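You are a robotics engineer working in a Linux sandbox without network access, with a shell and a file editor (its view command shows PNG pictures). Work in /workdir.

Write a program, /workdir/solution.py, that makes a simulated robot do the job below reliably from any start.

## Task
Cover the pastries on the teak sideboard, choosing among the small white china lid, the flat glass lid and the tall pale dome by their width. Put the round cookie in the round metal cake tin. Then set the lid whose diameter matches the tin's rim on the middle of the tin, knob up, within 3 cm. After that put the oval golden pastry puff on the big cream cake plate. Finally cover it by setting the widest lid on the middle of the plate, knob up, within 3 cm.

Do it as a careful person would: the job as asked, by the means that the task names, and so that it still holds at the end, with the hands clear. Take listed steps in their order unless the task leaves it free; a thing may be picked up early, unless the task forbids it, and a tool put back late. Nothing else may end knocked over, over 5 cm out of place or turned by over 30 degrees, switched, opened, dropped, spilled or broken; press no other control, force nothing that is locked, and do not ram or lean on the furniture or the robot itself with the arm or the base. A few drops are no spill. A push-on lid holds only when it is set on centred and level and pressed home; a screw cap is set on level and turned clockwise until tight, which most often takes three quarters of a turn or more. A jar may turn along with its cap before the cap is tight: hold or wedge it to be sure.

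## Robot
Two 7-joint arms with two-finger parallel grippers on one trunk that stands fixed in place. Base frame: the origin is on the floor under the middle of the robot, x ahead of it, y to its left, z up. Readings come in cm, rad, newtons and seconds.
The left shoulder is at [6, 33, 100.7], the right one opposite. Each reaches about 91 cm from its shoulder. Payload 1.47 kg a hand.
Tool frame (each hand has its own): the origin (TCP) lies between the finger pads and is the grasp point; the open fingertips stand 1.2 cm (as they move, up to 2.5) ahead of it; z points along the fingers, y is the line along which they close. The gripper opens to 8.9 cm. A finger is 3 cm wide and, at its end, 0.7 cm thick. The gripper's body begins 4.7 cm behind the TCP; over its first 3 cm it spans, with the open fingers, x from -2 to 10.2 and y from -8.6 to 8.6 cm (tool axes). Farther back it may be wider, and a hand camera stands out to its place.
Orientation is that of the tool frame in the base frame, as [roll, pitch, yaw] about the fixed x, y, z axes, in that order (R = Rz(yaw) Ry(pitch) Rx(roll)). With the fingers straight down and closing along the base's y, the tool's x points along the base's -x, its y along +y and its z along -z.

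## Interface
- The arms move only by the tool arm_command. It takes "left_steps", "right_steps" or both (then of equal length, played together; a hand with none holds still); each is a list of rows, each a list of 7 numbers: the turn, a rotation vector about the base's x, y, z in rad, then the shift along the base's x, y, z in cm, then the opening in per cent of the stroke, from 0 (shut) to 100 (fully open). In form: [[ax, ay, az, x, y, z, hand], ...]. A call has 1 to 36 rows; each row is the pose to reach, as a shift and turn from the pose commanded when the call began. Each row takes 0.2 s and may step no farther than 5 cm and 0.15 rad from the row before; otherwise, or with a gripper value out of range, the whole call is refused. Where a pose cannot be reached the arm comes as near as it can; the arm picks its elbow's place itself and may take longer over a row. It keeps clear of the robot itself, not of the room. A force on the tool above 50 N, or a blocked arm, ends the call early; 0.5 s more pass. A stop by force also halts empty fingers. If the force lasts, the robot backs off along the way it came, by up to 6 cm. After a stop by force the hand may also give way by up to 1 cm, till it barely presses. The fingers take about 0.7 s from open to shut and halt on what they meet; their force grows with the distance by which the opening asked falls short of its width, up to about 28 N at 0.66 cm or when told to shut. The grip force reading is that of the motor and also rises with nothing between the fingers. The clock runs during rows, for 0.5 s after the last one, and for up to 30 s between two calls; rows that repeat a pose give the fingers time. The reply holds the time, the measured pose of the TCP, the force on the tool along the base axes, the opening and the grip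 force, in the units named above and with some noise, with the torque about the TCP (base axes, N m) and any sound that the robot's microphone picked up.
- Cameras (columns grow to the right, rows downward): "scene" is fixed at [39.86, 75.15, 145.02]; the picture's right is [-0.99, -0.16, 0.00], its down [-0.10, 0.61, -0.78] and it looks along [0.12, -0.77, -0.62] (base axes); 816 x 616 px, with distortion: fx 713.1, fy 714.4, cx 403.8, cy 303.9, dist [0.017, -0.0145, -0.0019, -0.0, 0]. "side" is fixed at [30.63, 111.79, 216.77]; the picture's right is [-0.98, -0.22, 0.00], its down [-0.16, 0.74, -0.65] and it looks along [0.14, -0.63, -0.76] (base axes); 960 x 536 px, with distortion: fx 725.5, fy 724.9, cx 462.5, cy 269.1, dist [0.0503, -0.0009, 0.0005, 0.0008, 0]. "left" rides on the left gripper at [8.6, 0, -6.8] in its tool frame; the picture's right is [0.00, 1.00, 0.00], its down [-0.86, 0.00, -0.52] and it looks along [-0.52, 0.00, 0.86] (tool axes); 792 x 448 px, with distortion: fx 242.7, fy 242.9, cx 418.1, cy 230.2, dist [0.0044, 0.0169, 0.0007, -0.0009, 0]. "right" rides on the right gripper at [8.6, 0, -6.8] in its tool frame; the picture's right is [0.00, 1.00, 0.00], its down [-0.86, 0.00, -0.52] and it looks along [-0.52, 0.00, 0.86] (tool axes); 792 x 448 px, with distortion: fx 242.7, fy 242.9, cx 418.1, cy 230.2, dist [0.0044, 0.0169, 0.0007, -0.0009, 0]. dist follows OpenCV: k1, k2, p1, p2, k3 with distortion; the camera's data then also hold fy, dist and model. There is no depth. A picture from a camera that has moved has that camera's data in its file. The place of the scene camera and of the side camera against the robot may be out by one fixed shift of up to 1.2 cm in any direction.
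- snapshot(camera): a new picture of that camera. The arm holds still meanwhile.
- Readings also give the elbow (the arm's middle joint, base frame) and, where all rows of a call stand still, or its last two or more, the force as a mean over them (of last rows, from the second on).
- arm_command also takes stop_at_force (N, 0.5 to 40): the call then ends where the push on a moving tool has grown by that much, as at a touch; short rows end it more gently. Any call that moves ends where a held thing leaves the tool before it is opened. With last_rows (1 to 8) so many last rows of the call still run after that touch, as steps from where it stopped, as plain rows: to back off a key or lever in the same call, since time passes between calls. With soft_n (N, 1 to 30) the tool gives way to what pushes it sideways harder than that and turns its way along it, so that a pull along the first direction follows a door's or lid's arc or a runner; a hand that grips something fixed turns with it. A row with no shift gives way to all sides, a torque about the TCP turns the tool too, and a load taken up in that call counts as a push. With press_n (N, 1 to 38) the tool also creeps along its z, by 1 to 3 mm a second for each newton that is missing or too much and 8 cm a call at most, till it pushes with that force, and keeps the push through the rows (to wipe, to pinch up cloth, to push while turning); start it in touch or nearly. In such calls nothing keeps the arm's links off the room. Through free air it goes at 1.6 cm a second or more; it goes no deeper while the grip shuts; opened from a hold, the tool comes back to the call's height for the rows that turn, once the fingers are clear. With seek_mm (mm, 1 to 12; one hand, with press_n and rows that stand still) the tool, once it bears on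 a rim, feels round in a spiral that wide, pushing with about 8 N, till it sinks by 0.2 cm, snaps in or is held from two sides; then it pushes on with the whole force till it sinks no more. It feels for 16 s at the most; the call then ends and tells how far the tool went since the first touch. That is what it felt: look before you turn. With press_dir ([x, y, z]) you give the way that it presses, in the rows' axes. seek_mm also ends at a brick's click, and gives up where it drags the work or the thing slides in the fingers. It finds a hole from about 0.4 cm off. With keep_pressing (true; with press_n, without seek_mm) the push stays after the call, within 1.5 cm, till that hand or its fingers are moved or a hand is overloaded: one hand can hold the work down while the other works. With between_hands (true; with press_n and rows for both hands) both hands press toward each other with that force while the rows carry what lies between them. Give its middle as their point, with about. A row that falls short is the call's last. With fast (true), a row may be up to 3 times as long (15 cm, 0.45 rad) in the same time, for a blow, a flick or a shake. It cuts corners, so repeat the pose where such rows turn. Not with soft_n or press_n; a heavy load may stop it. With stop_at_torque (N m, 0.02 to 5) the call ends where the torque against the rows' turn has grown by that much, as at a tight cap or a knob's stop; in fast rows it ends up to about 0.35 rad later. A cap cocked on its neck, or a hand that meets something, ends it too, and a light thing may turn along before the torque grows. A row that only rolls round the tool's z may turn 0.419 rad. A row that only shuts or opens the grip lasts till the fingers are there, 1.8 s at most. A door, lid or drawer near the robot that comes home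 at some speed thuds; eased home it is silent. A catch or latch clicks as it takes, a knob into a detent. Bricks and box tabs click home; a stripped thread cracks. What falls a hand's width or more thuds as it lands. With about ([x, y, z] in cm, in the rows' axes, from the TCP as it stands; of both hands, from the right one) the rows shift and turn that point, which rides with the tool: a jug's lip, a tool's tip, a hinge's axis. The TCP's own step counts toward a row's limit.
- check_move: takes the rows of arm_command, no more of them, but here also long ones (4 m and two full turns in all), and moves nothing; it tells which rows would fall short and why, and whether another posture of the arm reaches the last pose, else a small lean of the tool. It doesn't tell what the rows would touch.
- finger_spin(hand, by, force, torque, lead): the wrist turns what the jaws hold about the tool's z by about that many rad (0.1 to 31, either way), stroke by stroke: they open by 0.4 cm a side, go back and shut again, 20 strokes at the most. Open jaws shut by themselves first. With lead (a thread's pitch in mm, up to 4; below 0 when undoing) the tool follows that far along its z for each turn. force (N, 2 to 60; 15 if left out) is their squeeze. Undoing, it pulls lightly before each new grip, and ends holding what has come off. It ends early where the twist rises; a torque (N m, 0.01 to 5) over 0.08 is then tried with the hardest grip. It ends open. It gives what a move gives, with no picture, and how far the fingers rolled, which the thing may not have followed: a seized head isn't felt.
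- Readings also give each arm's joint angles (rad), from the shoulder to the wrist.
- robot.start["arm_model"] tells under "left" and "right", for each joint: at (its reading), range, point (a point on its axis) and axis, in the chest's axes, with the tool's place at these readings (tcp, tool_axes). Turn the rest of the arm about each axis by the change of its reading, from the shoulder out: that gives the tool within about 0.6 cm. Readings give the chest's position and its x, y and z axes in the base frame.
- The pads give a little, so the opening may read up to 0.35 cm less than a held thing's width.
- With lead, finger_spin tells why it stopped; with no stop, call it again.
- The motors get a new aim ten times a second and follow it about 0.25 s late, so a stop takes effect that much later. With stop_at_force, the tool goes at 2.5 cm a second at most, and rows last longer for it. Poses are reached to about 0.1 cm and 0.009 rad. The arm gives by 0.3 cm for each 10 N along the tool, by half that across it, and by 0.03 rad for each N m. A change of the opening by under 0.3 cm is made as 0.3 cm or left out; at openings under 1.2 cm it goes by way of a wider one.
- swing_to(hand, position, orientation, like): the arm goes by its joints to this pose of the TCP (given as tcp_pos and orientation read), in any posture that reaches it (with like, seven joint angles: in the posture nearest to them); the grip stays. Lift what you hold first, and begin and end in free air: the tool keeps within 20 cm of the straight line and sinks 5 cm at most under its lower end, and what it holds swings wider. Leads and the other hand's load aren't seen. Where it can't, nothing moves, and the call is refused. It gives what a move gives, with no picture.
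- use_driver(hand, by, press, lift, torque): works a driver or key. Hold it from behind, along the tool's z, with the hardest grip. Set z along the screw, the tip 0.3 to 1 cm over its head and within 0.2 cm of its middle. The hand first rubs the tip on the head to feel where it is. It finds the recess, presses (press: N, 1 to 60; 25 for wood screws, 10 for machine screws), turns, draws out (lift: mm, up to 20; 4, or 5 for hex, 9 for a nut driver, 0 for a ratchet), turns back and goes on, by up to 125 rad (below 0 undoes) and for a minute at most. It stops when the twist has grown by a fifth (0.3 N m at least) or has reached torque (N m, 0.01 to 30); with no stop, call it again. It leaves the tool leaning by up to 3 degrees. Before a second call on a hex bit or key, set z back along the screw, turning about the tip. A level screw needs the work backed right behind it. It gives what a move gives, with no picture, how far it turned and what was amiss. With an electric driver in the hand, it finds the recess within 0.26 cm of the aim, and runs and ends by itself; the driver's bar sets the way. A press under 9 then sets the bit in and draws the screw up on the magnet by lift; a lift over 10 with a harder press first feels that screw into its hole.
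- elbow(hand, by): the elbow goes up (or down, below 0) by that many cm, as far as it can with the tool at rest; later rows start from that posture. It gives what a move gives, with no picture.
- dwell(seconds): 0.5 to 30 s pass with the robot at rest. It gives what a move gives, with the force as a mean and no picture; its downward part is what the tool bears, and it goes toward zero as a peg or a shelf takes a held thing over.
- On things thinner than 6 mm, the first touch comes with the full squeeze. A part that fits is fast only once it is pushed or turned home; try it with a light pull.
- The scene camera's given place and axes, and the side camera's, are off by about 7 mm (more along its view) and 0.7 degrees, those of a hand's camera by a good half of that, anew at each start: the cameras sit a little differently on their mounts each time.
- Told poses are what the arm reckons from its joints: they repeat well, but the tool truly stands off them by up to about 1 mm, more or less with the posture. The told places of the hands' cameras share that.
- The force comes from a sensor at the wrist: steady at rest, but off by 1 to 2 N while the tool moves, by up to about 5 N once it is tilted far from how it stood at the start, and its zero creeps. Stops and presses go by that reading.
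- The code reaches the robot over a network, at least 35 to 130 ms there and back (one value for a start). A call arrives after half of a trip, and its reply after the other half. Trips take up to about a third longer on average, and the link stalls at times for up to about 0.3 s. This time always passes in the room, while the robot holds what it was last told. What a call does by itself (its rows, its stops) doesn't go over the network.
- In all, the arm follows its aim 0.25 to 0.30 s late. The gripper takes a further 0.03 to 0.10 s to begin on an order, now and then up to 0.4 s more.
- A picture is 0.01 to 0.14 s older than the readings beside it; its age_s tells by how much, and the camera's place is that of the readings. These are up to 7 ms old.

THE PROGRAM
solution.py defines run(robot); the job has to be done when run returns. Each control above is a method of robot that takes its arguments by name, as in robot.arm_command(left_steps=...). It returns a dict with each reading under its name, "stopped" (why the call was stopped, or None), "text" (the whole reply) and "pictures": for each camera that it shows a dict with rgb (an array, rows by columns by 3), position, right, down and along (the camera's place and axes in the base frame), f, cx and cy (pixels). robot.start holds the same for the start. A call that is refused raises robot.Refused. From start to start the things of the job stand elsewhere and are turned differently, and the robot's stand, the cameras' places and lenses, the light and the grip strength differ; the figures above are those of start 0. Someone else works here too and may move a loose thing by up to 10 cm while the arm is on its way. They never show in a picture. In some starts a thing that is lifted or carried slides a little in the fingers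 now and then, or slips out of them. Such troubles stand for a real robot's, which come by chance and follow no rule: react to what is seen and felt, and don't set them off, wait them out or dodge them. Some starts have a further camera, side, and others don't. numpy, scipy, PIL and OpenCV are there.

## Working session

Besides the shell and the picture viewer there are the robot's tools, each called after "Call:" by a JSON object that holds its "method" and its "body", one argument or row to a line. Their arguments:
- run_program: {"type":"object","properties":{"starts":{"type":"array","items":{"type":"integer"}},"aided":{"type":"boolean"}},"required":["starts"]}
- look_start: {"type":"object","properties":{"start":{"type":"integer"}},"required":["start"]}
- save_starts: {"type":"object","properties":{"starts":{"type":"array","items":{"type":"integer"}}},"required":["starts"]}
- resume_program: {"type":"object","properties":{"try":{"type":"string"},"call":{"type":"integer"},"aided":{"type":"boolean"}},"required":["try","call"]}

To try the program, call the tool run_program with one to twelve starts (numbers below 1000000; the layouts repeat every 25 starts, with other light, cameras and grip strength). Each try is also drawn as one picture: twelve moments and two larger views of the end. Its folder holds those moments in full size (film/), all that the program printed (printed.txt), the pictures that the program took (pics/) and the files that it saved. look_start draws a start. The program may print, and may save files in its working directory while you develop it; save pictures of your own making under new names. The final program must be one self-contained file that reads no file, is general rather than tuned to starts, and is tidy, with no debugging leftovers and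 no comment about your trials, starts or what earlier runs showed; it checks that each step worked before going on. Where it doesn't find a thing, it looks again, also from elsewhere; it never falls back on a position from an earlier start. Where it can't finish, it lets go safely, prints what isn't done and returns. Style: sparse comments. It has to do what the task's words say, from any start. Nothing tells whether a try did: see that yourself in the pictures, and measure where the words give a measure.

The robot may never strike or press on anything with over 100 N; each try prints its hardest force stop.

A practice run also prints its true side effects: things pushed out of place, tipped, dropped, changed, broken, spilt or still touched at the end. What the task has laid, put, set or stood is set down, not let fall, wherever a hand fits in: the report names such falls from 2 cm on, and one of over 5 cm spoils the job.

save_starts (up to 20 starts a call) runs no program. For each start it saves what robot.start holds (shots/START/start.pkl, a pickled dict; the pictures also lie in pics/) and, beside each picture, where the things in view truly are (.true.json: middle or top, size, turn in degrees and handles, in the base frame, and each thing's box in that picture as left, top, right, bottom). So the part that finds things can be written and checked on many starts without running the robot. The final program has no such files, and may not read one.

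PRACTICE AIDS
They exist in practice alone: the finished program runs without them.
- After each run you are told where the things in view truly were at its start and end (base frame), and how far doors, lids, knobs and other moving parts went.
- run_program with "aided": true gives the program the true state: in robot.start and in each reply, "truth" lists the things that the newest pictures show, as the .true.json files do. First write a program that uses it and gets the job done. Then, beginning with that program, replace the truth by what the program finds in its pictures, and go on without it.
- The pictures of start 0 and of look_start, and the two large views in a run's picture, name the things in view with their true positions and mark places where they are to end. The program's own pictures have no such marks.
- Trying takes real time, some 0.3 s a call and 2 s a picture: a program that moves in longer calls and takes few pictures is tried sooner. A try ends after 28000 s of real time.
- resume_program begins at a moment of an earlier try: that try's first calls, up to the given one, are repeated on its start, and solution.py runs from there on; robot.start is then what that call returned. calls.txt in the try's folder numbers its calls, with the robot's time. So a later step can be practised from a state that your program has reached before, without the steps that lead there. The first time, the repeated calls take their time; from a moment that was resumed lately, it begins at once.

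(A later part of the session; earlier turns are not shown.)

Call:
{"method": "run_program", "body": {
  "starts": [6110,5035,3035,410],
  "aided": true
}}

```text
start 6110: the program ran to its end; ended at 252 s after 194 calls; force stops 0; side effects: none; picture: runs/095_start6110/film.png
truly, at the start (base frame, cm): cashew cookie middle [28.6, -43.6, 83.4], turned 121.0 degrees; round cake tin middle [45.3, -38.2, 86.0], turned -135.0 degrees; glass pot lid middle [60.1, -51.6, 85.2], turned -135.0 degrees; curry puff middle [22.4, -50.3, 84.3], turned 108.0 degrees; cake plate middle [65.8, -23.3, 83.9], turned -135.0 degrees; cake dome middle [41.6, -61.3, 89.5], turned -135.0 degrees; back blind slat middle [55.8, -67.2, 145.5], turned to 0.0 degrees (shut -2.0, open 70.0); back blind slat middle [61.2, -61.8, 145.5], turned to 0.0 degrees (shut -2.0, open 70.0); back blind slat middle [50.4, -72.6, 145.5], turned to 0.0 degrees (shut -2.0, open 70.0); back blind slat middle [66.6, -56.4, 145.5], turned to 0.0 degrees (shut -2.0, open 70.0); back blind slat middle [45.0, -78.0, 145.5], turned to 0.0 degrees (shut -2.0, open 70.0)
truly, at the end (base frame, cm): cashew cookie middle [45.3, -37.8, 83.7], turned 120.0 degrees; round cake tin middle [45.3, -38.2, 86.0], turned -135.0 degrees; glass pot lid middle [45.1, -37.4, 91.2], turned -150.0 degrees; curry puff middle [65.4, -23.5, 85.1], turned -168.0 degrees; cake plate middle [65.8, -23.3, 83.9], turned -135.0 degrees; cake dome middle [65.8, -23.4, 90.5], turned -97.0 degrees; back blind slat middle [72.1, -51.0, 145.5], turned to 0.2 degrees (shut -2.0, open 70.0); back blind slat middle [66.6, -56.4, 145.5], turned to 0.2 degrees (shut -2.0, open 70.0); back blind slat middle [77.5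, -45.6, 145.5], turned to 0.2 degrees (shut -2.0, open 70.0); back blind slat middle [61.2, -61.8, 145.5], turned to 0.2 degrees (shut -2.0, open 70.0); drinking glass middle [86.3, -19.8, 88.8], turned -135.0 degrees; back blind slat middle [82.9, -40.2, 145.5], turned to 0.2 degrees (shut -2.0, open 70.0)
truly, parts that move: back blind slat turns from -2 (shut) to 70 (open) degrees: 0 at the start, 0 to 0 on the way, 0 at the end; back blind slat turns from -2 (shut) to 70 (open) degrees: 0 at the start, 0 to 0.2 on the way, 0.2 at the end; back blind slat turns from -2 (shut) to 70 (open) degrees: 0 at the start, 0 to 0 on the way, 0 at the end; back blind slat turns from -2 (shut) to 70 (open) degrees: 0 at the start, 0 to 0.2 on the way, 0.2 at the end; back blind slat turns from -2 (shut) to 70 (open) degrees: 0 at the start, 0 to 0 on the way, 0 at the end; back blind slat turns from -2 (shut) to 70 (open) degrees: 0 at the start, 0 to 0.2 on the way, 0.2 at the end; back blind slat turns from -2 (shut) to 70 (open) degrees: 0 at the start, 0 to 0.2 on the way, 0.2 at the end; back blind slat turns from -2 (shut) to 70 (open) degrees: 0 at the start, 0 to 0.2 on the way, 0.2 at the end
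Trying again: the glass lid slipped out

start 5035: the program ran to its end; ended at 316 s after 243 calls; force stops 0; side effects: none; picture: runs/095_start5035/film.png
truly, at the start (base frame, cm): cashew cookie middle [28.6, -43.6, 83.4], turned 121.0 degrees; round cake tin middle [45.3, -38.2, 86.0], turned -135.0 degrees; glass pot lid middle [60.1, -51.6, 85.2], turned -135.0 degrees; curry puff middle [22.4, -50.3, 84.3], turned 108.0 degrees; cake plate middle [65.8, -23.3, 83.9], turned -135.0 degrees; cake dome middle [41.6, -61.3, 89.5], turned -135.0 degrees; back blind slat middle [55.8, -67.2, 145.5], turned to 0.0 degrees (shut -2.0, open 70.0); back blind slat middle [50.4, -72.6, 145.5], turned to 0.0 degrees (shut -2.0, open 70.0); back blind slat middle [61.2, -61.8, 145.5], turned to 0.0 degrees (shut -2.0, open 70.0); back blind slat middle [45.0, -78.0, 145.5], turned to 0.0 degrees (shut -2.0, open 70.0); china mug lid middle [70.0, -3.5, 84.5], turned -135.0 degrees
truly, at the end (base frame, cm): cashew cookie middle [45.3, -38.4, 83.7], turned 63.0 degrees; round cake tin middle [45.3, -38.2, 86.0], turned -135.0 degrees; glass pot lid middle [45.4, -38.1, 91.2], turned -174.0 degrees; curry puff middle [66.0, -23.5, 85.1], turned -131.0 degrees; cake plate middle [65.8, -23.3, 83.9], turned -135.0 degrees; cake dome middle [66.2, -23.3, 90.5], turned -129.0 degrees
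truly, parts that move: back blind slat turns from -2 (shut) to 70 (open) degrees: 0 at the start, 0 to 0 on the way, 0 at the end; back blind slat turns from -2 (shut) to 70 (open) degrees: 0 at the start, 0 to 0 on the way, 0 at the end; back blind slat turns from -2 (shut) to 70 (open) degrees: 0 at the start, 0 to 0 on the way, 0 at the end; back blind slat turns from -2 (shut) to 70 (open) degrees: 0 at the start, 0 to 0 on the way, 0 at the end; back blind slat turns from -2 (shut) to 70 (open) degrees: 0 at the start, 0 to 0 on the way, 0 at the end; back blind slat turns from -2 (shut) to 70 (open) degrees: 0 at the start, 0 to 0 on the way, 0 at the end; back blind slat turns from -2 (shut) to 70 (open) degrees: 0 at the start, 0 to 0 on the way, 0 at the end; back blind slat turns from -2 (shut) to 70 (open) degrees: 0 at the start, 0 to 0 on the way, 0 at the end

start 3035: the program ran to its end; ended at 216 s after 180 calls; force stops 0; side effects: none; picture: runs/095_start3035/film.png
truly, at the start (base frame, cm): cashew cookie middle [28.6, -43.6, 83.4], turned 121.0 degrees; round cake tin middle [45.3, -38.2, 86.0], turned -135.0 degrees; glass pot lid middle [60.1, -51.6, 85.2], turned -135.0 degrees; curry puff middle [22.4, -50.3, 84.3], turned 108.0 degrees; cake plate middle [65.8, -23.3, 83.9], turned -135.0 degrees; cake dome middle [41.6, -61.3, 89.5], turned -135.0 degrees; china mug lid middle [70.0, -3.5, 84.5], turned -135.0 degrees; back blind slat middle [55.8, -67.2, 145.5], turned to 0.0 degrees (shut -2.0, open 70.0); back blind slat middle [61.2, -61.8, 145.5], turned to 0.0 degrees (shut -2.0, open 70.0)
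truly, at the end (base frame, cm): cashew cookie middle [45.3, -38.3, 83.7], turned 121.0 degrees; round cake tin middle [45.3, -38.2, 86.0], turned -135.0 degrees; glass pot lid middle [45.5, -38.2, 91.2], turned -177.0 degrees; curry puff middle [66.0, -23.1, 85.1], turned -152.0 degrees; cake plate middle [65.8, -23.3, 83.9], turned -135.0 degrees; cake dome middle [65.8, -23.3, 90.5], turned -129.0 degrees
truly, parts that move: back blind slat turns from -2 (shut) to 70 (open) degrees: 0 at the start, 0 to 0 on the way, 0 at the end; back blind slat turns from -2 (shut) to 70 (open) degrees: 0 at the start, 0 to 0 on the way, 0 at the end; back blind slat turns from -2 (shut) to 70 (open) degrees: 0 at the start, 0 to 0 on the way, 0 at the end; back blind slat turns from -2 (shut) to 70 (open) degrees: 0 at the start, 0 to 0 on the way, 0 at the end; back blind slat turns from -2 (shut) to 70 (open) degrees: 0 at the start, 0 to 0 on the way, 0 at the end; back blind slat turns from -2 (shut) to 70 (open) degrees: 0 at the start, 0 to 0 on the way, 0 at the end; big black oven door turns from 0 (shut) to 88 (open) degrees: 0 at the start, 0 to 0 on the way, 0 at the end; teak sideboard eighth door turns from 0 (shut) to 100 (open) degrees: 0 at the start, 0 to 0 on the way, 0 at the end

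start 410: the program ran to its end; ended at 227 s after 182 calls; force stops 0; side effects: none; picture: runs/095_start410/film.png
truly, at the start (base frame, cm): cashew cookie middle [28.6, -43.6, 83.4], turned 121.0 degrees; round cake tin middle [45.3, -38.2, 86.0], turned -135.0 degrees; glass pot lid middle [60.1, -51.6, 85.2], turned -135.0 degrees; curry puff middle [22.4, -50.3, 84.3], turned 108.0 degrees; cake plate middle [65.8, -23.3, 83.9], turned -135.0 degrees; cake dome middle [41.6, -61.3, 89.5], turned -135.0 degrees; back blind slat middle [55.8, -67.2, 145.5], turned to 0.0 degrees (shut -2.0, open 70.0); back blind slat middle [50.4, -72.6, 145.5], turned to 0.0 degrees (shut -2.0, open 70.0); back blind slat middle [61.2, -61.8, 145.5], turned to 0.0 degrees (shut -2.0, open 70.0); back blind slat middle [45.0, -78.0, 145.5], turned to 0.0 degrees (shut -2.0, open 70.0); back blind slat middle [66.6, -56.4, 145.5], turned to 0.0 degrees (shut -2.0, open 70.0); china mug lid middle [70.0, -3.5, 84.5], turned -135.0 degrees; back blind slat middle [39.6, -83.4, 145.5], turned to 0.0 degrees (shut -2.0, open 70.0)
truly, at the end (base frame, cm): cashew cookie middle [45.6, -38.4, 83.7], turned 116.0 degrees; round cake tin middle [45.3, -38.2, 86.0], turned -135.0 degrees; glass pot lid middle [45.4, -38.2, 91.2], turned -174.0 degrees; curry puff middle [65.9, -23.4, 85.1], turned -152.0 degrees; cake plate middle [65.8, -23.3, 83.9], turned -135.0 degrees; cake dome middle [66.0, -23.4, 90.5], turned -125.0 degrees; back blind slat middle [66.6, -56.4, 145.5], turned to 0.0 degrees (shut -2.0, open 70.0); back blind slat middle [72.1, -51.0, 145.5], turned to -0.0 degrees (shut -2.0, open 70.0)
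truly, parts that move: back blind slat turns from -2 (shut) to 70 (open) degrees: 0 at the start, 0 to 0 on the way, 0 at the end; back blind slat turns from -2 (shut) to 70 (open) degrees: 0 at the start, 0 to 0 on the way, 0 at the end; back blind slat turns from -2 (shut) to 70 (open) degrees: 0 at the start, 0 to 0 on the way, 0 at the end; back blind slat turns from -2 (shut) to 70 (open) degrees: 0 at the start, 0 to 0 on the way, 0 at the end; back blind slat turns from -2 (shut) to 70 (open) degrees: 0 at the start, 0 to 0 on the way, 0 at the end; back blind slat turns from -2 (shut) to 70 (open) degrees: 0 at the start, 0 to 0 on the way, 0 at the end; back blind slat turns from -2 (shut) to 70 (open) degrees: 0 at the start, 0 to 0 on the way, -0 at the end; back blind slat turns from -2 (shut) to 70 (open) degrees: 0 at the start, 0 to 0 on the way, 0 at the end
```

```bash
cd /workdir; grep -v FIT runs/095_start5035/trace.txt | grep -v '^PLAN' | cut -c1-210 | head -150
```

```text
#1 8.0 l n12 [ 26.54  35.08 112.95] [   0.    2. -160.] F[-0.4, -0.3, -0.1] gap 8.88 0.1N   
#2 12.6 r n20 [ 47.21 -32.41 111.28] [ -0.  20. -50.] F[1.0, 0.0, -0.5] gap 8.88 0.1N   
ROOM [ 14.32 -50.11   0.  ] -45.0 {'scene': array([ 0.3 , -0.38, -0.29]), 'right': array([ 0.04,  0.05, -0.2 ]), 'left': array([-0.2 , -0.3 ,  0.23]), 'side': array([ 0.05, -0.3 , -0.05])} {'left': np.float64(0
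CHOSE cookie r13~
#4 16.3 SWING [ 56.57 -40.63 110.04] q [-0.64 -0.28  0.59  2.13 -0.46  0.81  0.87] dq [ 0.02  0.01 -0.01 -0.01 -0.01  0.01  0.  ] F[0.3, 0.3, -0.4] None
#5 17.6 SWING [ 63.33 -41.67 106.61] q [-0.73 -0.11  0.61  2.17 -0.89  0.4   0.87] dq [ 0.09  0.01 -0.08 -0.01 -0.03  0.02  0.02] F[0.3, -0.4, -0.5] None
#6 18.9 SWING [ 63.65 -38.22 110.18] q [-1.03 -0.2   0.77  2.2  -1.38 -0.07  0.92] dq [ 0.01  0.   -0.01 -0.01 -0.02  0.01  0.02] F[-0.1, 0.2, -0.2] None
#7 20.3 SWING [ 56.51 -34.56 104.57] q [-1.23 -0.27  0.83  2.24 -1.86 -0.52  0.96] dq [ 0.05  0.02 -0.04  0.   -0.01  0.02 -0.  ] F[0.4, -1.2, -0.4] None
#8 21.4 SWING [ 49.2  -38.09 100.62] q [-1.48 -0.43  0.91  2.28 -2.09 -0.76  0.85] dq [ 0.03  0.02 -0.02 -0.   -0.02  0.02  0.02] F[0.1, -0.3, -0.3] None
#9 22.4 SWING [ 39.8  -41.62  96.82] q [-1.7  -0.58  0.97  2.33 -2.3  -0.99  0.72] dq [ 0.02  0.02 -0.01  0.   -0.01  0.02  0.01] F[0.1, -0.1, -0.9] None
#10 23.5 SWING [ 29.09 -43.4   95.34] q [-1.92 -0.72  1.03  2.36 -2.53 -1.23  0.62] dq [ 0.02  0.03 -0.01 -0.   -0.02  0.02  0.02] F[-0.1, -0.2, -0.2] None
#11 24.8 r n1 [ 29.19 -43.31  95.34] [-0. -3. 74.] F[0.2, 0.3, -0.7] gap 6.47 0.0N   [-1.93 -0.73  1.04  2.36 -2.53 -1.24  0.63]
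#15 29.8 r n3 [ 28.56 -43.29  88.32] [ 0. -3. 74.] F[0.4, 0.0, -0.4] gap 6.47 0.1N   [-1.97 -0.67  1.18  2.5  -2.45 -1.02  0.59]
#17 31.2 r n3 [ 28.53 -43.12  96.4 ] [-0. -3. 74.] F[0.0, 0.3, -0.5] gap 6.47 0.1N   [-1.9  -0.74  0.99  2.36 -2.54 -1.26  0.62]
#21 33.9 SWING [ 42.   -38.27  96.78] q [-1.59 -0.5   0.93  2.36 -2.21 -0.95  0.71] dq [ 0.02  0.02 -0.01 -0.01 -0.03  0.02  0.03] F[0.2, 0.3, -0.2] None
#22 35.1 SWING [ 51.91 -32.42  99.13] q [-1.27 -0.28  0.85  2.38 -1.84 -0.63  0.76] dq [ 0.05  0.02 -0.04 -0.01 -0.03  0.02  0.02] F[0.2, -0.5, -0.4] None
#23 36.7 SWING [ 63.35 -35.46 113.24] q [-0.99 -0.27  0.74  2.19 -1.45 -0.11  0.77] dq [ 0.02  0.01 -0.01 -0.   -0.01  0.    0.  ] F[0.1, -0.6, -0.1] None
#24 38.1 SWING [ 64.82 -37.5  123.94] q [-0.67 -0.24  0.61  1.98 -1.08  0.45  0.79] dq [ 0.02  0.01 -0.02 -0.01 -0.    0.01 -0.01] F[0.0, 0.0, 0.5] None
#25 39.4 SWING [ 57.22 -39.15 118.66] q [-0.56 -0.35  0.55  2.04 -0.58  0.83  0.86] dq [ 0.04  0.01 -0.03  0.   -0.02  0.    0.02] F[0.4, 0.1, -0.1] None
#26 40.8 SWING [ 47.19 -32.44 111.33] q [-0.48 -0.46  0.51  2.1  -0.06  1.22  0.9 ] dq [ 0.02 -0.   -0.02  0.01 -0.01 -0.01  0.01] F[0.1, 0.3, -0.4] None
CHOSE cookie r82~
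CHOSE cookie r51~
#27 49.9 SWING [ 54.51 -33.8  114.97] q [-0.43 -0.4   0.28  2.11  0.41  0.9   0.89] dq [-0.01  0.    0.01 -0.    0.    0.   -0.  ] F[0.0, 0.1, 0.1] None
#28 51.2 SWING [ 58.62 -45.37 119.93] q [-0.36 -0.33  0.03  2.13  0.88  0.57  0.9 ] dq [ 0.  0. -0. -0.  0.  0.  0.] F[0.2, -0.3, 0.1] None
#29 52.5 SWING [ 60.04 -43.41 130.47] q [-0.12 -0.36 -0.01  2.07  1.32  0.19  0.9 ] dq [ 0.  0. -0. -0. -0.  0.  0.] F[0.8, -0.6, -0.4] None
#30 53.7 SWING [ 57.2  -42.72 132.87] q [ 0.08 -0.4  -0.04  2.01  1.76 -0.18  0.91] dq [-0.03 -0.    0.02  0.01 -0.01  0.02  0.02] F[0.1, -1.0, -0.1] None
#31 55.7 SWING [ 51.87 -53.6  118.46] q [ 0.26 -0.38 -0.34  2.1   2.06 -0.45  0.87] dq [ 0.05 -0.   -0.03 -0.   -0.02 -0.01  0.01] F[0.7, -0.7, -0.3] None
#32 56.8 SWING [ 41.99 -56.71 104.64] q [ 0.3  -0.34 -0.54  2.19  2.39 -0.68  0.85] dq [-0.01 -0.    0.01  0.   -0.    0.    0.  ] F[0.3, -0.1, -0.5] None
#33 58.8 SWING [ 30.78 -52.54  95.42] q [ 0.39 -0.3  -0.79  2.28  2.72 -0.92  0.8 ] dq [-0.02  0.01  0.01 -0.01  0.02  0.   -0.02] F[0.0, 0.5, -0.1] None
#34 59.5 r n1 [ 30.78 -52.55  95.42] [ -0. -13. 125.] F[0.0, 0.4, -0.1] gap 6.47 0.1N   [ 0.39 -0.3  -0.79  2.28  2.71 -0.92  0.8 ]
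#38 64.3 r n2 [ 31.08 -52.85  88.49] [  0. -14. 125.] F[0.2, 0.1, -0.2] gap 6.47 0.1N   [ 0.41 -0.15 -0.89  2.38  2.76 -0.68  0.76]
#40 66.2 r n6 [ 31.49 -53.2   86.31] [  0. -13. 125.] F[0.2, 0.7, -0.2] gap 6.47 0.1N   [ 0.45 -0.05 -0.98  2.37  2.89 -0.6   0.61]
#41 68.3 r n8 [ 31.5 -53.2  85.3] [ -0. -13. 125.] F[-0.8, -0.2, 0.5] gap 6.47 0.0N in row 8 (right hand): the force on the tool changed by as much as was asked; the commanded pose now l  [ 0.44 -0.01 -1.    2.
#42 69.2 r n1 [ 31.52 -53.18  85.44] [ -0. -13. 125.] F[-0.6, -0.1, -0.4] gap 6.47 0.2N   [ 0.44 -0.02 -1.    2.38  2.94 -0.57  0.56]
#46 71.7 r n1 [ 31.6  -53.15  85.57] [ -0. -13. 125.] F[1.1, 1.6, 3.1] gap 5.02 0.8N   [ 0.45 -0.02 -1.    2.38  2.94 -0.57  0.56]
#47 73.2 r n1 [ 31.54 -53.18  85.61] [ -0. -13. 125.] F[1.0, 0.8, 2.2] gap 4.88 4.3N   [ 0.44 -0.02 -1.    2.38  2.94 -0.57  0.56]
#48 74.2 r n1 [ 31.52 -53.19  85.52] [ -0. -13. 125.] F[-0.6, -0.2, 0.5] gap 5.41 0.0N   [ 0.44 -0.02 -1.    2.38  2.94 -0.57  0.55]
#49 75.2 r n1 [ 31.53 -53.22  85.61] [ -0. -13. 125.] F[-0.4, 0.4, 4.3] gap 4.88 9.9N   [ 0.44 -0.02 -1.    2.38  2.94 -0.57  0.55]
#50 76.4 r n3 [ 31.47 -53.2   86.5 ] [ -0. -13. 125.] F[0.3, 0.1, -0.4] gap 4.88 10.1N   [ 0.44 -0.06 -0.98  2.37  2.89 -0.6   0.61]
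#51 77.2 r n1 [ 31.48 -53.19  86.57] [ -0. -13. 125.] F[0.1, 0.0, -0.4] gap 4.88 9.6N   [ 0.44 -0.06 -0.97  2.37  2.89 -0.61  0.62]
#52 79.8 r n10 [ 29.66 -43.58  86.76] [  0. -14.  67.] F[0.2, 0.5, -0.5] gap 4.88 10.3N   [ 0.46 -0.01 -0.6   2.41  2.83 -0.83  2.06]
#53 80.8 r n2 [ 29.6  -43.6   87.35] [  0. -14.  67.] F[0.2, 0.1, -0.9] gap 4.88 10.4N   [ 0.46 -0.02 -0.6   2.4   2.82 -0.85  2.06]
#54 83.0 r n8 [ 29.67 -43.61  86.  ] [  0. -14.  67.] F[0.3, 0.1, -0.5] gap 4.88 10.5N   [ 0.46  0.02 -0.6   2.41  2.84 -0.81  2.05]
#55 84.2 r n3 [ 29.66 -43.6   85.89] [  0. -14.  67.] F[0.2, 0.3, -0.5] gap 4.88 9.9N   [ 0.46  0.02 -0.6   2.42  2.84 -0.8   2.05]
#56 85.2 r n1 [ 29.64 -43.62  85.78] [  0. -14.  67.] F[0.1, 0.2, -0.5] gap 5.87 0.0N   [ 0.46  0.02 -0.6   2.42  2.84 -0.8   2.05]
#57 86.4 r n3 [ 30.1  -42.5   95.71] [  0. -13.  67.] F[0.4, 0.0, -0.6] gap 5.87 0.0N   [ 0.47 -0.17 -0.54  2.28  2.8  -1.12  2.09]
#61 89.5 SWING [ 43.65 -50.09 102.17] q [ 0.3  -0.24 -0.34  2.22  2.36 -0.75  1.87] dq [-0.02  0.01  0.01 -0.01  0.02  0.   -0.03] F[0.4, -0.3, -0.2] None
#62 90.8 SWING [ 54.97 -48.32 115.29] q [ 0.15 -0.31 -0.14  2.2   1.88 -0.38  1.71] dq [-0.02  0.01  0.02 -0.    0.01  0.   -0.01] F[1.2, 0.0, 0.5] None
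#63 92.2 SWING [ 60.89 -38.97 123.26] q [ 0.01 -0.34  0.    2.17  1.36  0.04  1.54] dq [-0.01  0.    0.01  0.   -0.03  0.01  0.03] F[-0.5, 0.0, -0.6] None
#64 93.5 SWING [ 60.25 -28.64 122.19] q [-0.12 -0.36  0.14  2.15  0.91  0.44  1.3 ] dq [ 0.  0. -0.  0.  0. -0. -0.] F[0.1, -0.4, -0.4] None
#65 94.8 SWING [ 54.83 -25.64 115.93] q [-0.3  -0.41  0.33  2.12  0.43  0.82  1.09] dq [ 0.   -0.   -0.    0.    0.   -0.01 -0.  ] F[0.2, 0.0, -0.3] None
#66 96.2 SWING [ 47.27 -32.44 111.37] q [-0.48 -0.46  0.51  2.09 -0.05  1.22  0.89] dq [-0.    0.    0.   -0.    0.01 -0.   -0.01] F[0.0, 0.5, -0.8] None
CHOSE cookie r12~
#67 98.9 SWING [ 58.88 -34.74 117.98] q [-0.52 -0.31  0.58  2.01 -0.55  0.81  0.86] dq [ 0.01  0.01 -0.01 -0.01 -0.01  0.01  0.  ] F[-0.1, -0.2, -0.7] None
#68 100.2 SWING [ 66.91 -28.08 122.64] q [-0.58 -0.17  0.66  1.94 -1.02  0.39  0.82] dq [ 0.01  0.   -0.   -0.    0.    0.01 -0.  ] F[-0.2, -0.4, -0.5] None
#69 101.4 SWING [ 67.49 -33.88 122.19] q [-0.85 -0.17  0.7   1.99 -1.29  0.05  0.85] dq [ 0.04  0.01 -0.03 -0.01 -0.    0.01 -0.01] F[0.3, -0.1, -0.4] None
#70 102.6 SWING [ 64.7  -38.91 117.99] q [-1.13 -0.18  0.75  2.03 -1.58 -0.29  0.9 ] dq [ 0.06  0.01 -0.05 -0.01 -0.02  0.02  0.01] F[0.4, 0.1, -0.4] None
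#71 104.6 SWING [ 58.11 -43.56 111.48] q [-1.42 -0.19  0.81  2.08 -1.83 -0.62  0.92] dq [ 0.08  0.01 -0.06  0.   -0.01  0.02 -0.  ] F[-0.2, -0.4, -0.5] None
#72 105.8 SWING [ 50.61 -42.5  105.17] q [-1.62 -0.38  0.92  2.16 -2.06 -0.84  0.9 ] dq [ 0.04  0.03 -0.02 -0.01 -0.03  0.02  0.02] F[-0.1, -0.5, -0.4] None
#73 106.8 SWING [ 40.95 -42.84  98.92] q [-1.8  -0.58  1.    2.26 -2.26 -1.06  0.85] dq [ 0.03  0.02 -0.01 -0.   -0.02  0.02  0.02] F[-0.3, 0.5, -0.7] None
#74 108.6 SWING [ 30.06 -42.83  95.29] q [-1.98 -0.78  1.08  2.34 -2.47 -1.28  0.82] dq [ 0.02  0.03  0.   -0.   -0.02  0.02  0.03] F[-0.1, 0.6, -0.4] None
#75 110.0 r n1 [ 30.05 -42.84  95.36] [-0. -2. 61.] F[-0.2, 0.4, -0.5] gap 6.47 0.1N   [-1.98 -0.78  1.08  2.34 -2.47 -1.28  0.82]
#79 115.1 r n3 [ 29.57 -42.75  88.3 ] [-0. -2. 61.] F[-0.4, 0.1, 0.0] gap 6.47 0.0N   [-2.02 -0.73  1.23  2.48 -2.38 -1.08  0.78]
#81 117.0 r n6 [ 29.8  -42.97  86.14] [ 0. -2. 61.] F[-0.2, 0.3, -0.2] gap 6.47 0.0N   [-2.08 -0.7   1.32  2.5  -2.35 -1.02  0.75]
#82 119.2 r n8 [ 29.84 -42.91  85.05] [-0. -2. 61.] F[-0.4, 0.2, 0.1] gap 6.47 0.1N in row 8 (right hand): the force on the tool changed by as much as was asked; the commanded pose now l  [-2.09 -0.7   1.34  2.
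#83 120.0 r n1 [ 29.82 -42.91  85.16] [-0. -2. 61.] F[-0.2, 0.3, -0.5] gap 6.47 0.0N   [-2.08 -0.7   1.34  2.52 -2.33 -0.98  0.75]
#87 122.7 r n1 [ 29.83 -42.92  85.35] [-0. -2. 61.] F[-0.5, 0.1, 3.7] gap 5.02 0.5N   [-2.08 -0.7   1.33  2.51 -2.33 -0.99  0.76]
#88 124.2 r n1 [ 29.9  -42.98  85.36] [-0. -2. 60.] F[1.7, -0.3, 4.5] gap 4.88 4.8N   [-2.08 -0.71  1.34  2.51 -2.33 -0.99  0.76]
#89 125.6 r n1 [ 29.89 -42.97  85.37] [-0. -2. 61.] F[-0.2, 0.3, -0.3] gap 5.41 0.2N   [-2.09 -0.71  1.34  2.51 -2.34 -0.99  0.76]
#90 126.6 r n1 [ 29.89 -42.97  85.38] [-0. -2. 61.] F[-0.2, 0.4, -0.2] gap 4.88 7.3N   [-2.09 -0.71  1.34  2.51 -2.34 -0.99  0.76]
#91 127.8 r n3 [ 29.74 -42.87  86.22] [ 0. -2. 61.] F[0.2, 0.2, -0.6] gap 4.88 8.0N   [-2.06 -0.71  1.3   2.5  -2.35 -1.01  0.76]
#92 129.0 r n3 [ 29.76 -42.89  87.94] [ 0. -2. 61.] F[-0.1, 0.1, -0.4] gap 4.88 8.1N   [-2.04 -0.73  1.25  2.48 -2.38 -1.07  0.78]
#93 131.8 r n11 [ 45.48 -38.1   92.87] [ 0. -2. 61.] F[-0.1, 0.1, -0.5] gap 4.88 7.9N   [-2.29 -0.91  1.57  1.85 -2.24 -1.4   1.14]
#97 135.2 r n11 [ 45.48 -38.14  87.42] [ 0. -2. 61.] F[-0.3, 0.1, -0.5] gap 4.88 7.6N   [-2.31 -0.96  1.65  1.93 -2.17 -1.29  1.09]
#98 137.4 r n8 [ 45.54 -38.1   86.16] [ 0. -2. 61.] F[-0.3, 0.2, -0.9] gap 4.88 7.7N   [-2.32 -0.97  1.67  1.95 -2.15 -1.27  1.08]
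#99 139.0 r n5 [ 45.52 -38.08  85.84] [ 0. -2. 61.] F[-0.5, -0.1, -0.7] gap 4.88 7.7N   [-2.32 -0.97  1.68  1.95 -2.14 -1.26  1.08]
#100 140.0 r n1 [ 45.52 -38.08  85.85] [ 0. -2. 61.] F[-0.5, 0.1, -0.5] gap 5.87 0.0N   [-2.32 -0.97  1.68  1.95 -2.14 -1.26  1.08]
#101 141.2 r n3 [ 45.56 -37.96  95.88] [-0. -2. 60.] F[-0.3, 0.1, -0.8] gap 5.87 0.1N   [-2.29 -0.91  1.51  1.8  -2.26 -1.46  1.16]
#105 144.6 SWING [ 57.57 -37.54  99.95] q [-2.07 -0.78  1.41  1.9  -1.97 -0.97  1.14] dq [-0.01 -0.    0.   -0.    0.01 -0.01 -0.  ] F[1.0, -0.6, -0.8] None
#106 146.2 SWING [ 64.64 -39.79 108.87] q [-1.84 -0.64  1.3   2.01 -1.69 -0.46  1.12] dq [ 0.    0.    0.    0.   -0.    0.01 -0.  ] F[-0.1, -0.1, -0.4] None
#107 147.5 SWING [ 68.57 -33.39 121.13] q [-1.56 -0.43  1.23  1.97 -1.25 -0.21  0.98] dq [ 0.01  0.02  0.    0.01  0.03  0.02 -0.05] F[-0.2, -0.5, -0.2] None
#108 148.7 SWING [ 69.64 -31.29 126.42] q [-1.3  -0.24  1.16  1.91 -0.87  0.02  0.92] dq [-0.   -0.    0.01 -0.    0.03  0.01 -0.02] F[0.1, -0.5, 0.4] None
#109 149.9 SWING [ 70.79 -28.27 122.42] q [-1.02 -0.04  1.07  1.86 -0.53  0.26  0.87] dq [ 0.01  0.01 -0.   -0.   -0.03 -0.    0.02] F[0.4, -0.7, -0.3] None
#110 151.1 SWING [ 65.25 -31.06 116.91] q [-0.82 -0.18  0.86  1.94 -0.36  0.58  0.87] dq [ 0.03  0.01 -0.03  0.   -0.01 -0.    0.01] F[0.0, 0.0, -0.6] None
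#111 152.2 SWING [ 57.13 -32.78 113.6 ] q [-0.64 -0.31  0.68  2.01 -0.21  0.9   0.88] dq [ 0.03  0.01 -0.02 -0.   -0.01  0.    0.  ] F[-0.2, -0.5, -0.5] None
#112 153.3 SWING [ 47.3  -32.42 111.36] q [-0.48 -0.47  0.51  2.1  -0.05  1.21  0.89] dq [ 0.   -0.   -0.    0.01 -0.   -0.01  0.  ] F[-0.1, -0.2, -0.2] None
CHOSE glass lid r31
#113 156.8 r n10 [ 59.76 -50.96  96.87] [  0.  42. -30.] F[-0.2, 0.3, 0.4] gap 5.87 0.1N   
#117 161.2 r n2 [ 58.32 -50.55  90.81] [ -0.  43. -30.] F[-0.1, -0.3, -0.3] gap 5.87 0.0N   
#119 163.3 r n7 [ 59.67 -51.11  88.35] [  0.  42. -30.] F[-0.2, -0.2, 0.0] gap 5.87 0.0N   
#123 166.4 r n1 [ 59.63 -51.13  88.36] [ -0.  42. -30.] F[-0.9, -0.1, -0.3] gap 3.46 28.0N   
#124 167.7 r n3 [ 59.67 -51.18  89.31] [  0.  43. -30.] F[0.6, 0.2, -3.0] gap 3.46 27.6N   
#125 171.7 r n17 [ 65.85 -33.38  93.7 ] [  0.  42. -30.] F[0.2, 0.2, -2.4] gap 3.46 27.9N   
#126 174.6 r n11 [ 45.1  -37.42  96.84] [ -0.  43. -69.] F[0.1, -0.2, -3.0] gap 3.46 28.1N   
#130 176.1 r n2 [ 45.14 -37.48  96.28] [ -0.  43. -69.] F[-0.1, 0.0, -3.0] gap 3.46 27.7N   
#131 177.6 r n3 [ 45.16 -37.45  95.19] [  0.  43. -69.] F[0.3, 0.0, -1.1] gap 3.46 27.8N in row 3 (right hand): the force on the tool changed by as much as was asked; the commanded pose now l  
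#132 178.8 r n10 [ 45.18 -37.45  95.2 ] [  0.  43. -69.] F[-0.1, 0.1, -1.6] gap 3.46 27.8N in row 3 (right hand): the force on the tool changed by as much as was asked; the commanded pose now l  
#133 179.8 r n1 [ 45.17 -37.44  95.19] [  0.  43. -69.] F[0.0, -0.2, -0.5] gap 5.51 0.1N   
#134 181.0 r n3 [ 43.87 -34.23 103.84] [  0.  43. -69.] F[0.3, 0.0, -0.2] gap 5.51 0.1N   
CHOSE puff r67~!
CHOSE puff r40~!
#138 190.0 SWING [ 50.46 -25.65 105.32] q [-0.21 -0.46  0.38  2.38  0.05  0.74  1.65] dq [ 0.    0.   -0.   -0.   -0.01  0.    0.01] F[0.6, -0.3, -1.0] None
#139 191.6 SWING [ 57.52 -28.08 114.  ] q [-0.1  -0.41  0.17  2.34  0.65  0.36  1.64] dq [ 0.01  0.   -0.01 -0.    0.   -0.   -0.  ] F[0.5, -0.5, 0.0] None
#140 192.8 SWING [ 59.27 -30.97 118.12] q [-0.05 -0.38  0.19  2.34  1.04  0.02  1.49] dq [-0.    0.   -0.   -0.    0.02  0.   -0.02] F[0.4, -0.1, -0.8] None
#141 194.1 SWING [ 57.18 -36.52 117.81] q [ 0.01 -0.35  0.21  2.34  1.41 -0.33  1.39] dq [-0.  0.  0. -0.  0.  0.  0.] F[0.0, -0.4, -0.7] None
#142 195.3 SWING [ 50.8  -41.19 113.35] q [ 0.07 -0.33  0.23  2.35  1.77 -0.69  1.27] dq [-0.   -0.    0.    0.   -0.01  0.    0.01] F[0.3, -0.3, -0.7] None
#143 196.6 SWING [ 38.28 -51.39 102.3 ] q [ 0.13 -0.25 -0.13  2.32  2.27 -0.91  1.21] dq [-0.02  0.    0.02 -0.    0.    0.   -0.  ] F[0.0, 0.2, -0.3] None
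#144 198.0 SWING [ 26.29 -48.37  96.07] q [ 0.2  -0.18 -0.48  2.3   2.75 -1.15  1.17] dq [-0.03  0.    0.03  0.    0.    0.   -0.  ] F[-0.1, 0.3, -0.6] None
#145 198.9 r n1 [ 26.23 -48.43  96.11] [ 14.  -9. 109.] F[0.2, -0.2, -0.5] gap 5.51 0.1N   [ 0.2  -0.17 -0.49  2.29  2.76 -1.15  1.16]
#149 203.5 r n3 [ 22.91 -49.4   89.31] [ 14.  -9. 110.] F[0.0, 0.6, -0.4] gap 5.51 0.1N   [ 0.16 -0.16 -0.51  2.5   2.69 -0.93  1.2 ]
#151 205.7 r n7 [ 22.47 -49.83  86.33] [ 14.  -9. 110.] F[0.1, 0.2, -0.2] gap 5.51 0.0N   [ 0.15 -0.09 -0.53  2.54  2.69 -0.82  1.21]
#155 207.6 r n1 [ 22.57 -49.83  86.38] [ 14.  -9. 110.] F[0.4, 0.1, -0.4] gap 3.93 0.1N   [ 0.14 -0.09 -0.53  2.53  2.7  -0.82  1.18]
#156 208.6 r n1 [ 22.56 -49.82  86.38] [ 14.  -9. 110.] F[0.2, 0.1, -0.3] gap 3.56 7.3N   [ 0.14 -0.09 -0.53  2.53  2.7  -0.82  1.18]
#157 209.8 r n3 [ 22.58 -49.83  87.42] [ 13.  -9. 109.] F[-0.2, 0.2, -0.8] gap 3.53 6.7N   [ 0.14 -0.13 -0.53  2.52  2.69 -0.85  1.2 ]
#158 210.6 r n1 [ 22.6  -49.83  87.4 ] [ 14.  -9. 110.] F[0.1, -0.1, -0.8] gap 3.53 7.4N   [ 0.14 -0.12 -0.52  2.52  2.69 -0.86  1.2 ]
#159 213.3 r n10 [ 28.6  -45.36  87.55] [ 14.  -9. 144.] F[-0.4, 0.0, -0.9] gap 3.53 6.9N   [ 0.3  -0.14 -0.4   2.52  2.65 -0.79  0.9 ]
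#160 214.3 r n2 [ 28.61 -45.34  88.18] [ 14.  -9. 144.] F[-0.1, -0.1, -1.1] gap 3.53 7.6N   [ 0.3  -0.15 -0.4   2.51  2.65 -0.81  0.9 ]
#161 216.5 r n8 [ 28.62 -45.4   86.76] [ 14.  -9. 144.] F[-0.5, -0.1, -0.6] gap 3.53 7.2N   [ 0.3  -0.12 -0.4   2.53  2.65 -0.77  0.92]
#162 218.8 r n21 [ 28.6  -45.39  86.38] [ 14.  -9. 144.] F[-0.1, 0.2, -0.4] gap 3.53 7.2N in row 9 (right hand): the force on the tool changed by as much as was asked; the commanded pose now l  [ 0.3  -0.11 -0.
#163 219.8 r n1 [ 28.6  -45.39  86.38] [ 14.  -9. 144.] F[0.1, 0.0, -0.6] gap 4.79 0.1N   [ 0.3  -0.11 -0.4   2.53  2.64 -0.75  0.92]
#164 221.1 r n3 [ 28.71 -43.94  96.14] [ 14.  -9. 144.] F[0.0, 0.1, -0.5] gap 4.79 0.0N   [ 0.32 -0.29 -0.35  2.39  2.7  -1.08  0.85]
#168 224.0 SWING [ 42.15 -50.4  102.23] q [ 0.24 -0.33 -0.22  2.39  2.16 -0.73  0.98] dq [ 0.03  0.   -0.02 -0.01 -0.   -0.01  0.  ] F[0.0, -0.1, -0.2] None
#169 225.4 SWING [ 53.64 -45.53 111.48] q [ 0.13 -0.36 -0.06  2.39  1.63 -0.36  1.1 ] dq [ 0.02  0.01 -0.01 -0.01  0.01 -0.01 -0.01] F[0.4, -0.4, -0.6] None
#170 226.8 SWING [ 58.06 -33.42 115.53] q [-0.01 -0.4   0.12  2.4   1.09  0.01  1.25] dq [-0.02  0.    0.01 -0.   -0.    0.    0.  ] F[0.3, -0.3, -0.5] None
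#171 228.2 SWING [ 55.3  -23.87 111.11] q [-0.1  -0.44  0.27  2.41  0.56  0.36  1.37] dq [ 0.   -0.    0.    0.    0.01 -0.01 -0.01] F[0.2, -0.2, -0.4] None
#172 229.6 SWING [ 49.28 -24.79 103.96] q [-0.21 -0.48  0.42  2.42  0.02  0.73  1.51] dq [-0.  0.  0.  0.  0. -0.  0.] F[0.1, -0.4, -0.5] None
#173 231.0 SWING [ 43.92 -34.28 103.78] q [-0.31 -0.52  0.57  2.42 -0.52  1.1   1.64] dq [-0. -0. -0.  0.  0. -0.  0.] F[0.0, 0.0, -0.8] None
CHOSE puff r41~!
#174 235.6 SWING [ 49.44 -24.39 103.65] q [-0.23 -0.47  0.45  2.4   0.02  0.74  1.72] dq [-0.  0.  0. -0. -0.  0.  0.] F[0.2, 0.1, -0.7] None
#175 237.0 SWING [ 55.68 -22.88 110.37] q [-0.14 -0.41  0.32  2.39  0.56  0.39  1.79] dq [ 0.01  0.   -0.01 -0.   -0.01  0.    0.  ] F[0.5, -0.3, -0.7] None
#176 238.4 SWING [ 58.81 -32.14 115.17] q [-0.07 -0.37  0.2   2.37  1.12  0.02  1.88] dq [ 0.    0.   -0.01 -0.    0.    0.   -0.  ] F[0.3, 0.4, -0.7] None
#177 239.8 SWING [ 54.43 -44.33 111.65] q [-0.04 -0.34  0.12  2.38  1.64 -0.34  2.01] dq [-0.06 -0.01  0.05  0.01 -0.03  0.02  0.04] F[0.6, -0.3, -0.6] None
#178 241.2 SWING [ 42.81 -49.4  101.74] q [ 0.04 -0.27 -0.01  2.36  2.22 -0.7   2.05] dq [-0.05  0.    0.04  0.    0.01  0.01 -0.  ] F[0.2, 0.1, -0.4] None
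#179 242.6 SWING [ 29.4  -42.8   95.54] q [ 0.15 -0.23 -0.18  2.36  2.76 -1.06  2.12] dq [-0.01 -0.    0.01 -0.    0.    0.   -0.01] F[0.3, 0.2, -0.3] None
#180 243.9 r n1 [ 29.39 -42.79  95.51] [ -5. -16.  67.] F[0.0, 0.4, -0.6] gap 8.18 0.1N   [ 0.14 -0.23 -0.18  2.36  2.77 -1.06  2.13]
#184 248.4 r n3 [ 28.42 -45.04  88.74] [ -4. -16.  67.] F[0.0, 0.0, -0.4] gap 8.18 0.0N   [ 0.1  -0.13 -0.21  2.49  2.71 -0.84  2.15]
#186 250.5 r n7 [ 28.39 -45.67  85.79] [ -5. -16.  67.] F[0.4, 0.2, -0.2] gap 8.18 0.0N   [ 0.09 -0.07 -0.22  2.53  2.68 -0.74  2.18]
#190 252.4 r n1 [ 28.41 -45.66  85.82] [ -5. -16.  67.] F[0.3, -0.1, 0.1] gap 6.8 0.0N   [ 0.09 -0.07 -0.22  2.53  2.68 -0.74  2.18]
#191 253.4 r n1 [ 28.44 -45.65  85.91] [ -5. -16.  67.] F[0.6, 0.0, 2.3] gap 6.34 11.3N   [ 0.09 -0.08 -0.22  2.53  2.68 -0.74  2.18]
#192 254.4 r n2 [ 28.33 -45.74  86.7 ] [ -5. -16.  67.] F[0.1, 0.4, -0.9] gap 6.34 11.1N   [ 0.09 -0.1  -0.22  2.52  2.69 -0.77  2.17]
#193 256.0 r n5 [ 29.66 -46.02  88.42] [ -5. -16.  67.] F[0.3, 0.2, -0.8] gap 6.34 10.5N   [ 0.09 -0.09 -0.23  2.45  2.71 -0.82  2.11]
#194 261.0 r n22 [ 65.77 -23.28  89.11] [ -5. -16. 156.] F[0.1, -0.1, -1.1] gap 6.34 10.6N   [ 0.05  0.9   0.39  0.94  2.67 -1.09  0.83]
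#198 262.2 r n1 [ 65.78 -23.28  88.82] [ -5. -16. 156.] F[0.3, -0.4, -0.8] gap 6.34 11.1N   [ 0.05  0.9   0.38  0.95  2.67 -1.09  0.84]
#199 264.6 r n9 [ 65.71 -23.32  87.31] [ -5. -16. 156.] F[0.2, -0.2, -0.3] gap 6.34 10.6N   [ 0.05  0.9   0.38  0.99  2.67 -1.04  0.85]
#200 267.4 r n21 [ 65.79 -23.28  86.76] [ -5. -16. 156.] F[0.0, -0.5, 0.1] gap 6.34 10.4N in row 11 (right hand): the force on the tool changed by as much as was asked; the commanded pose now   [ 0.05  0.91  0.
#201 268.4 r n1 [ 65.79 -23.28  86.75] [ -5. -16. 156.] F[-0.2, -0.4, -0.5] gap 7.39 0.1N   [ 0.05  0.91  0.38  1.    2.67 -1.03  0.86]
#202 269.6 r n3 [ 64.27 -23.05  96.56] [ -5. -16. 156.] F[0.4, -0.3, -0.5] gap 7.39 0.0N   [ 0.05  0.84  0.43  0.84  2.67 -1.26  0.81]
#206 273.1 SWING [ 70.97 -28.14 102.77] q [ 0.01  0.7   0.48  1.01  2.31 -1.    0.9 ] dq [-0.01  0.01  0.02 -0.01 -0.01 -0.01  0.  ] F[0.5, -0.3, -0.1] None
#207 274.2 SWING [ 75.88 -29.43 111.85] q [-0.02  0.55  0.48  1.18  1.99 -0.73  0.98] dq [ 0.    0.   -0.   -0.01  0.   -0.   -0.01] F[0.1, 0.0, -0.6] None
#208 275.6 SWING [ 77.73 -25.88 120.86] q [-0.05  0.41  0.49  1.35  1.66 -0.46  1.06] dq [ 0.02  0.   -0.02 -0.01  0.02  0.   -0.01] F[0.6, -0.3, -0.3] None
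```

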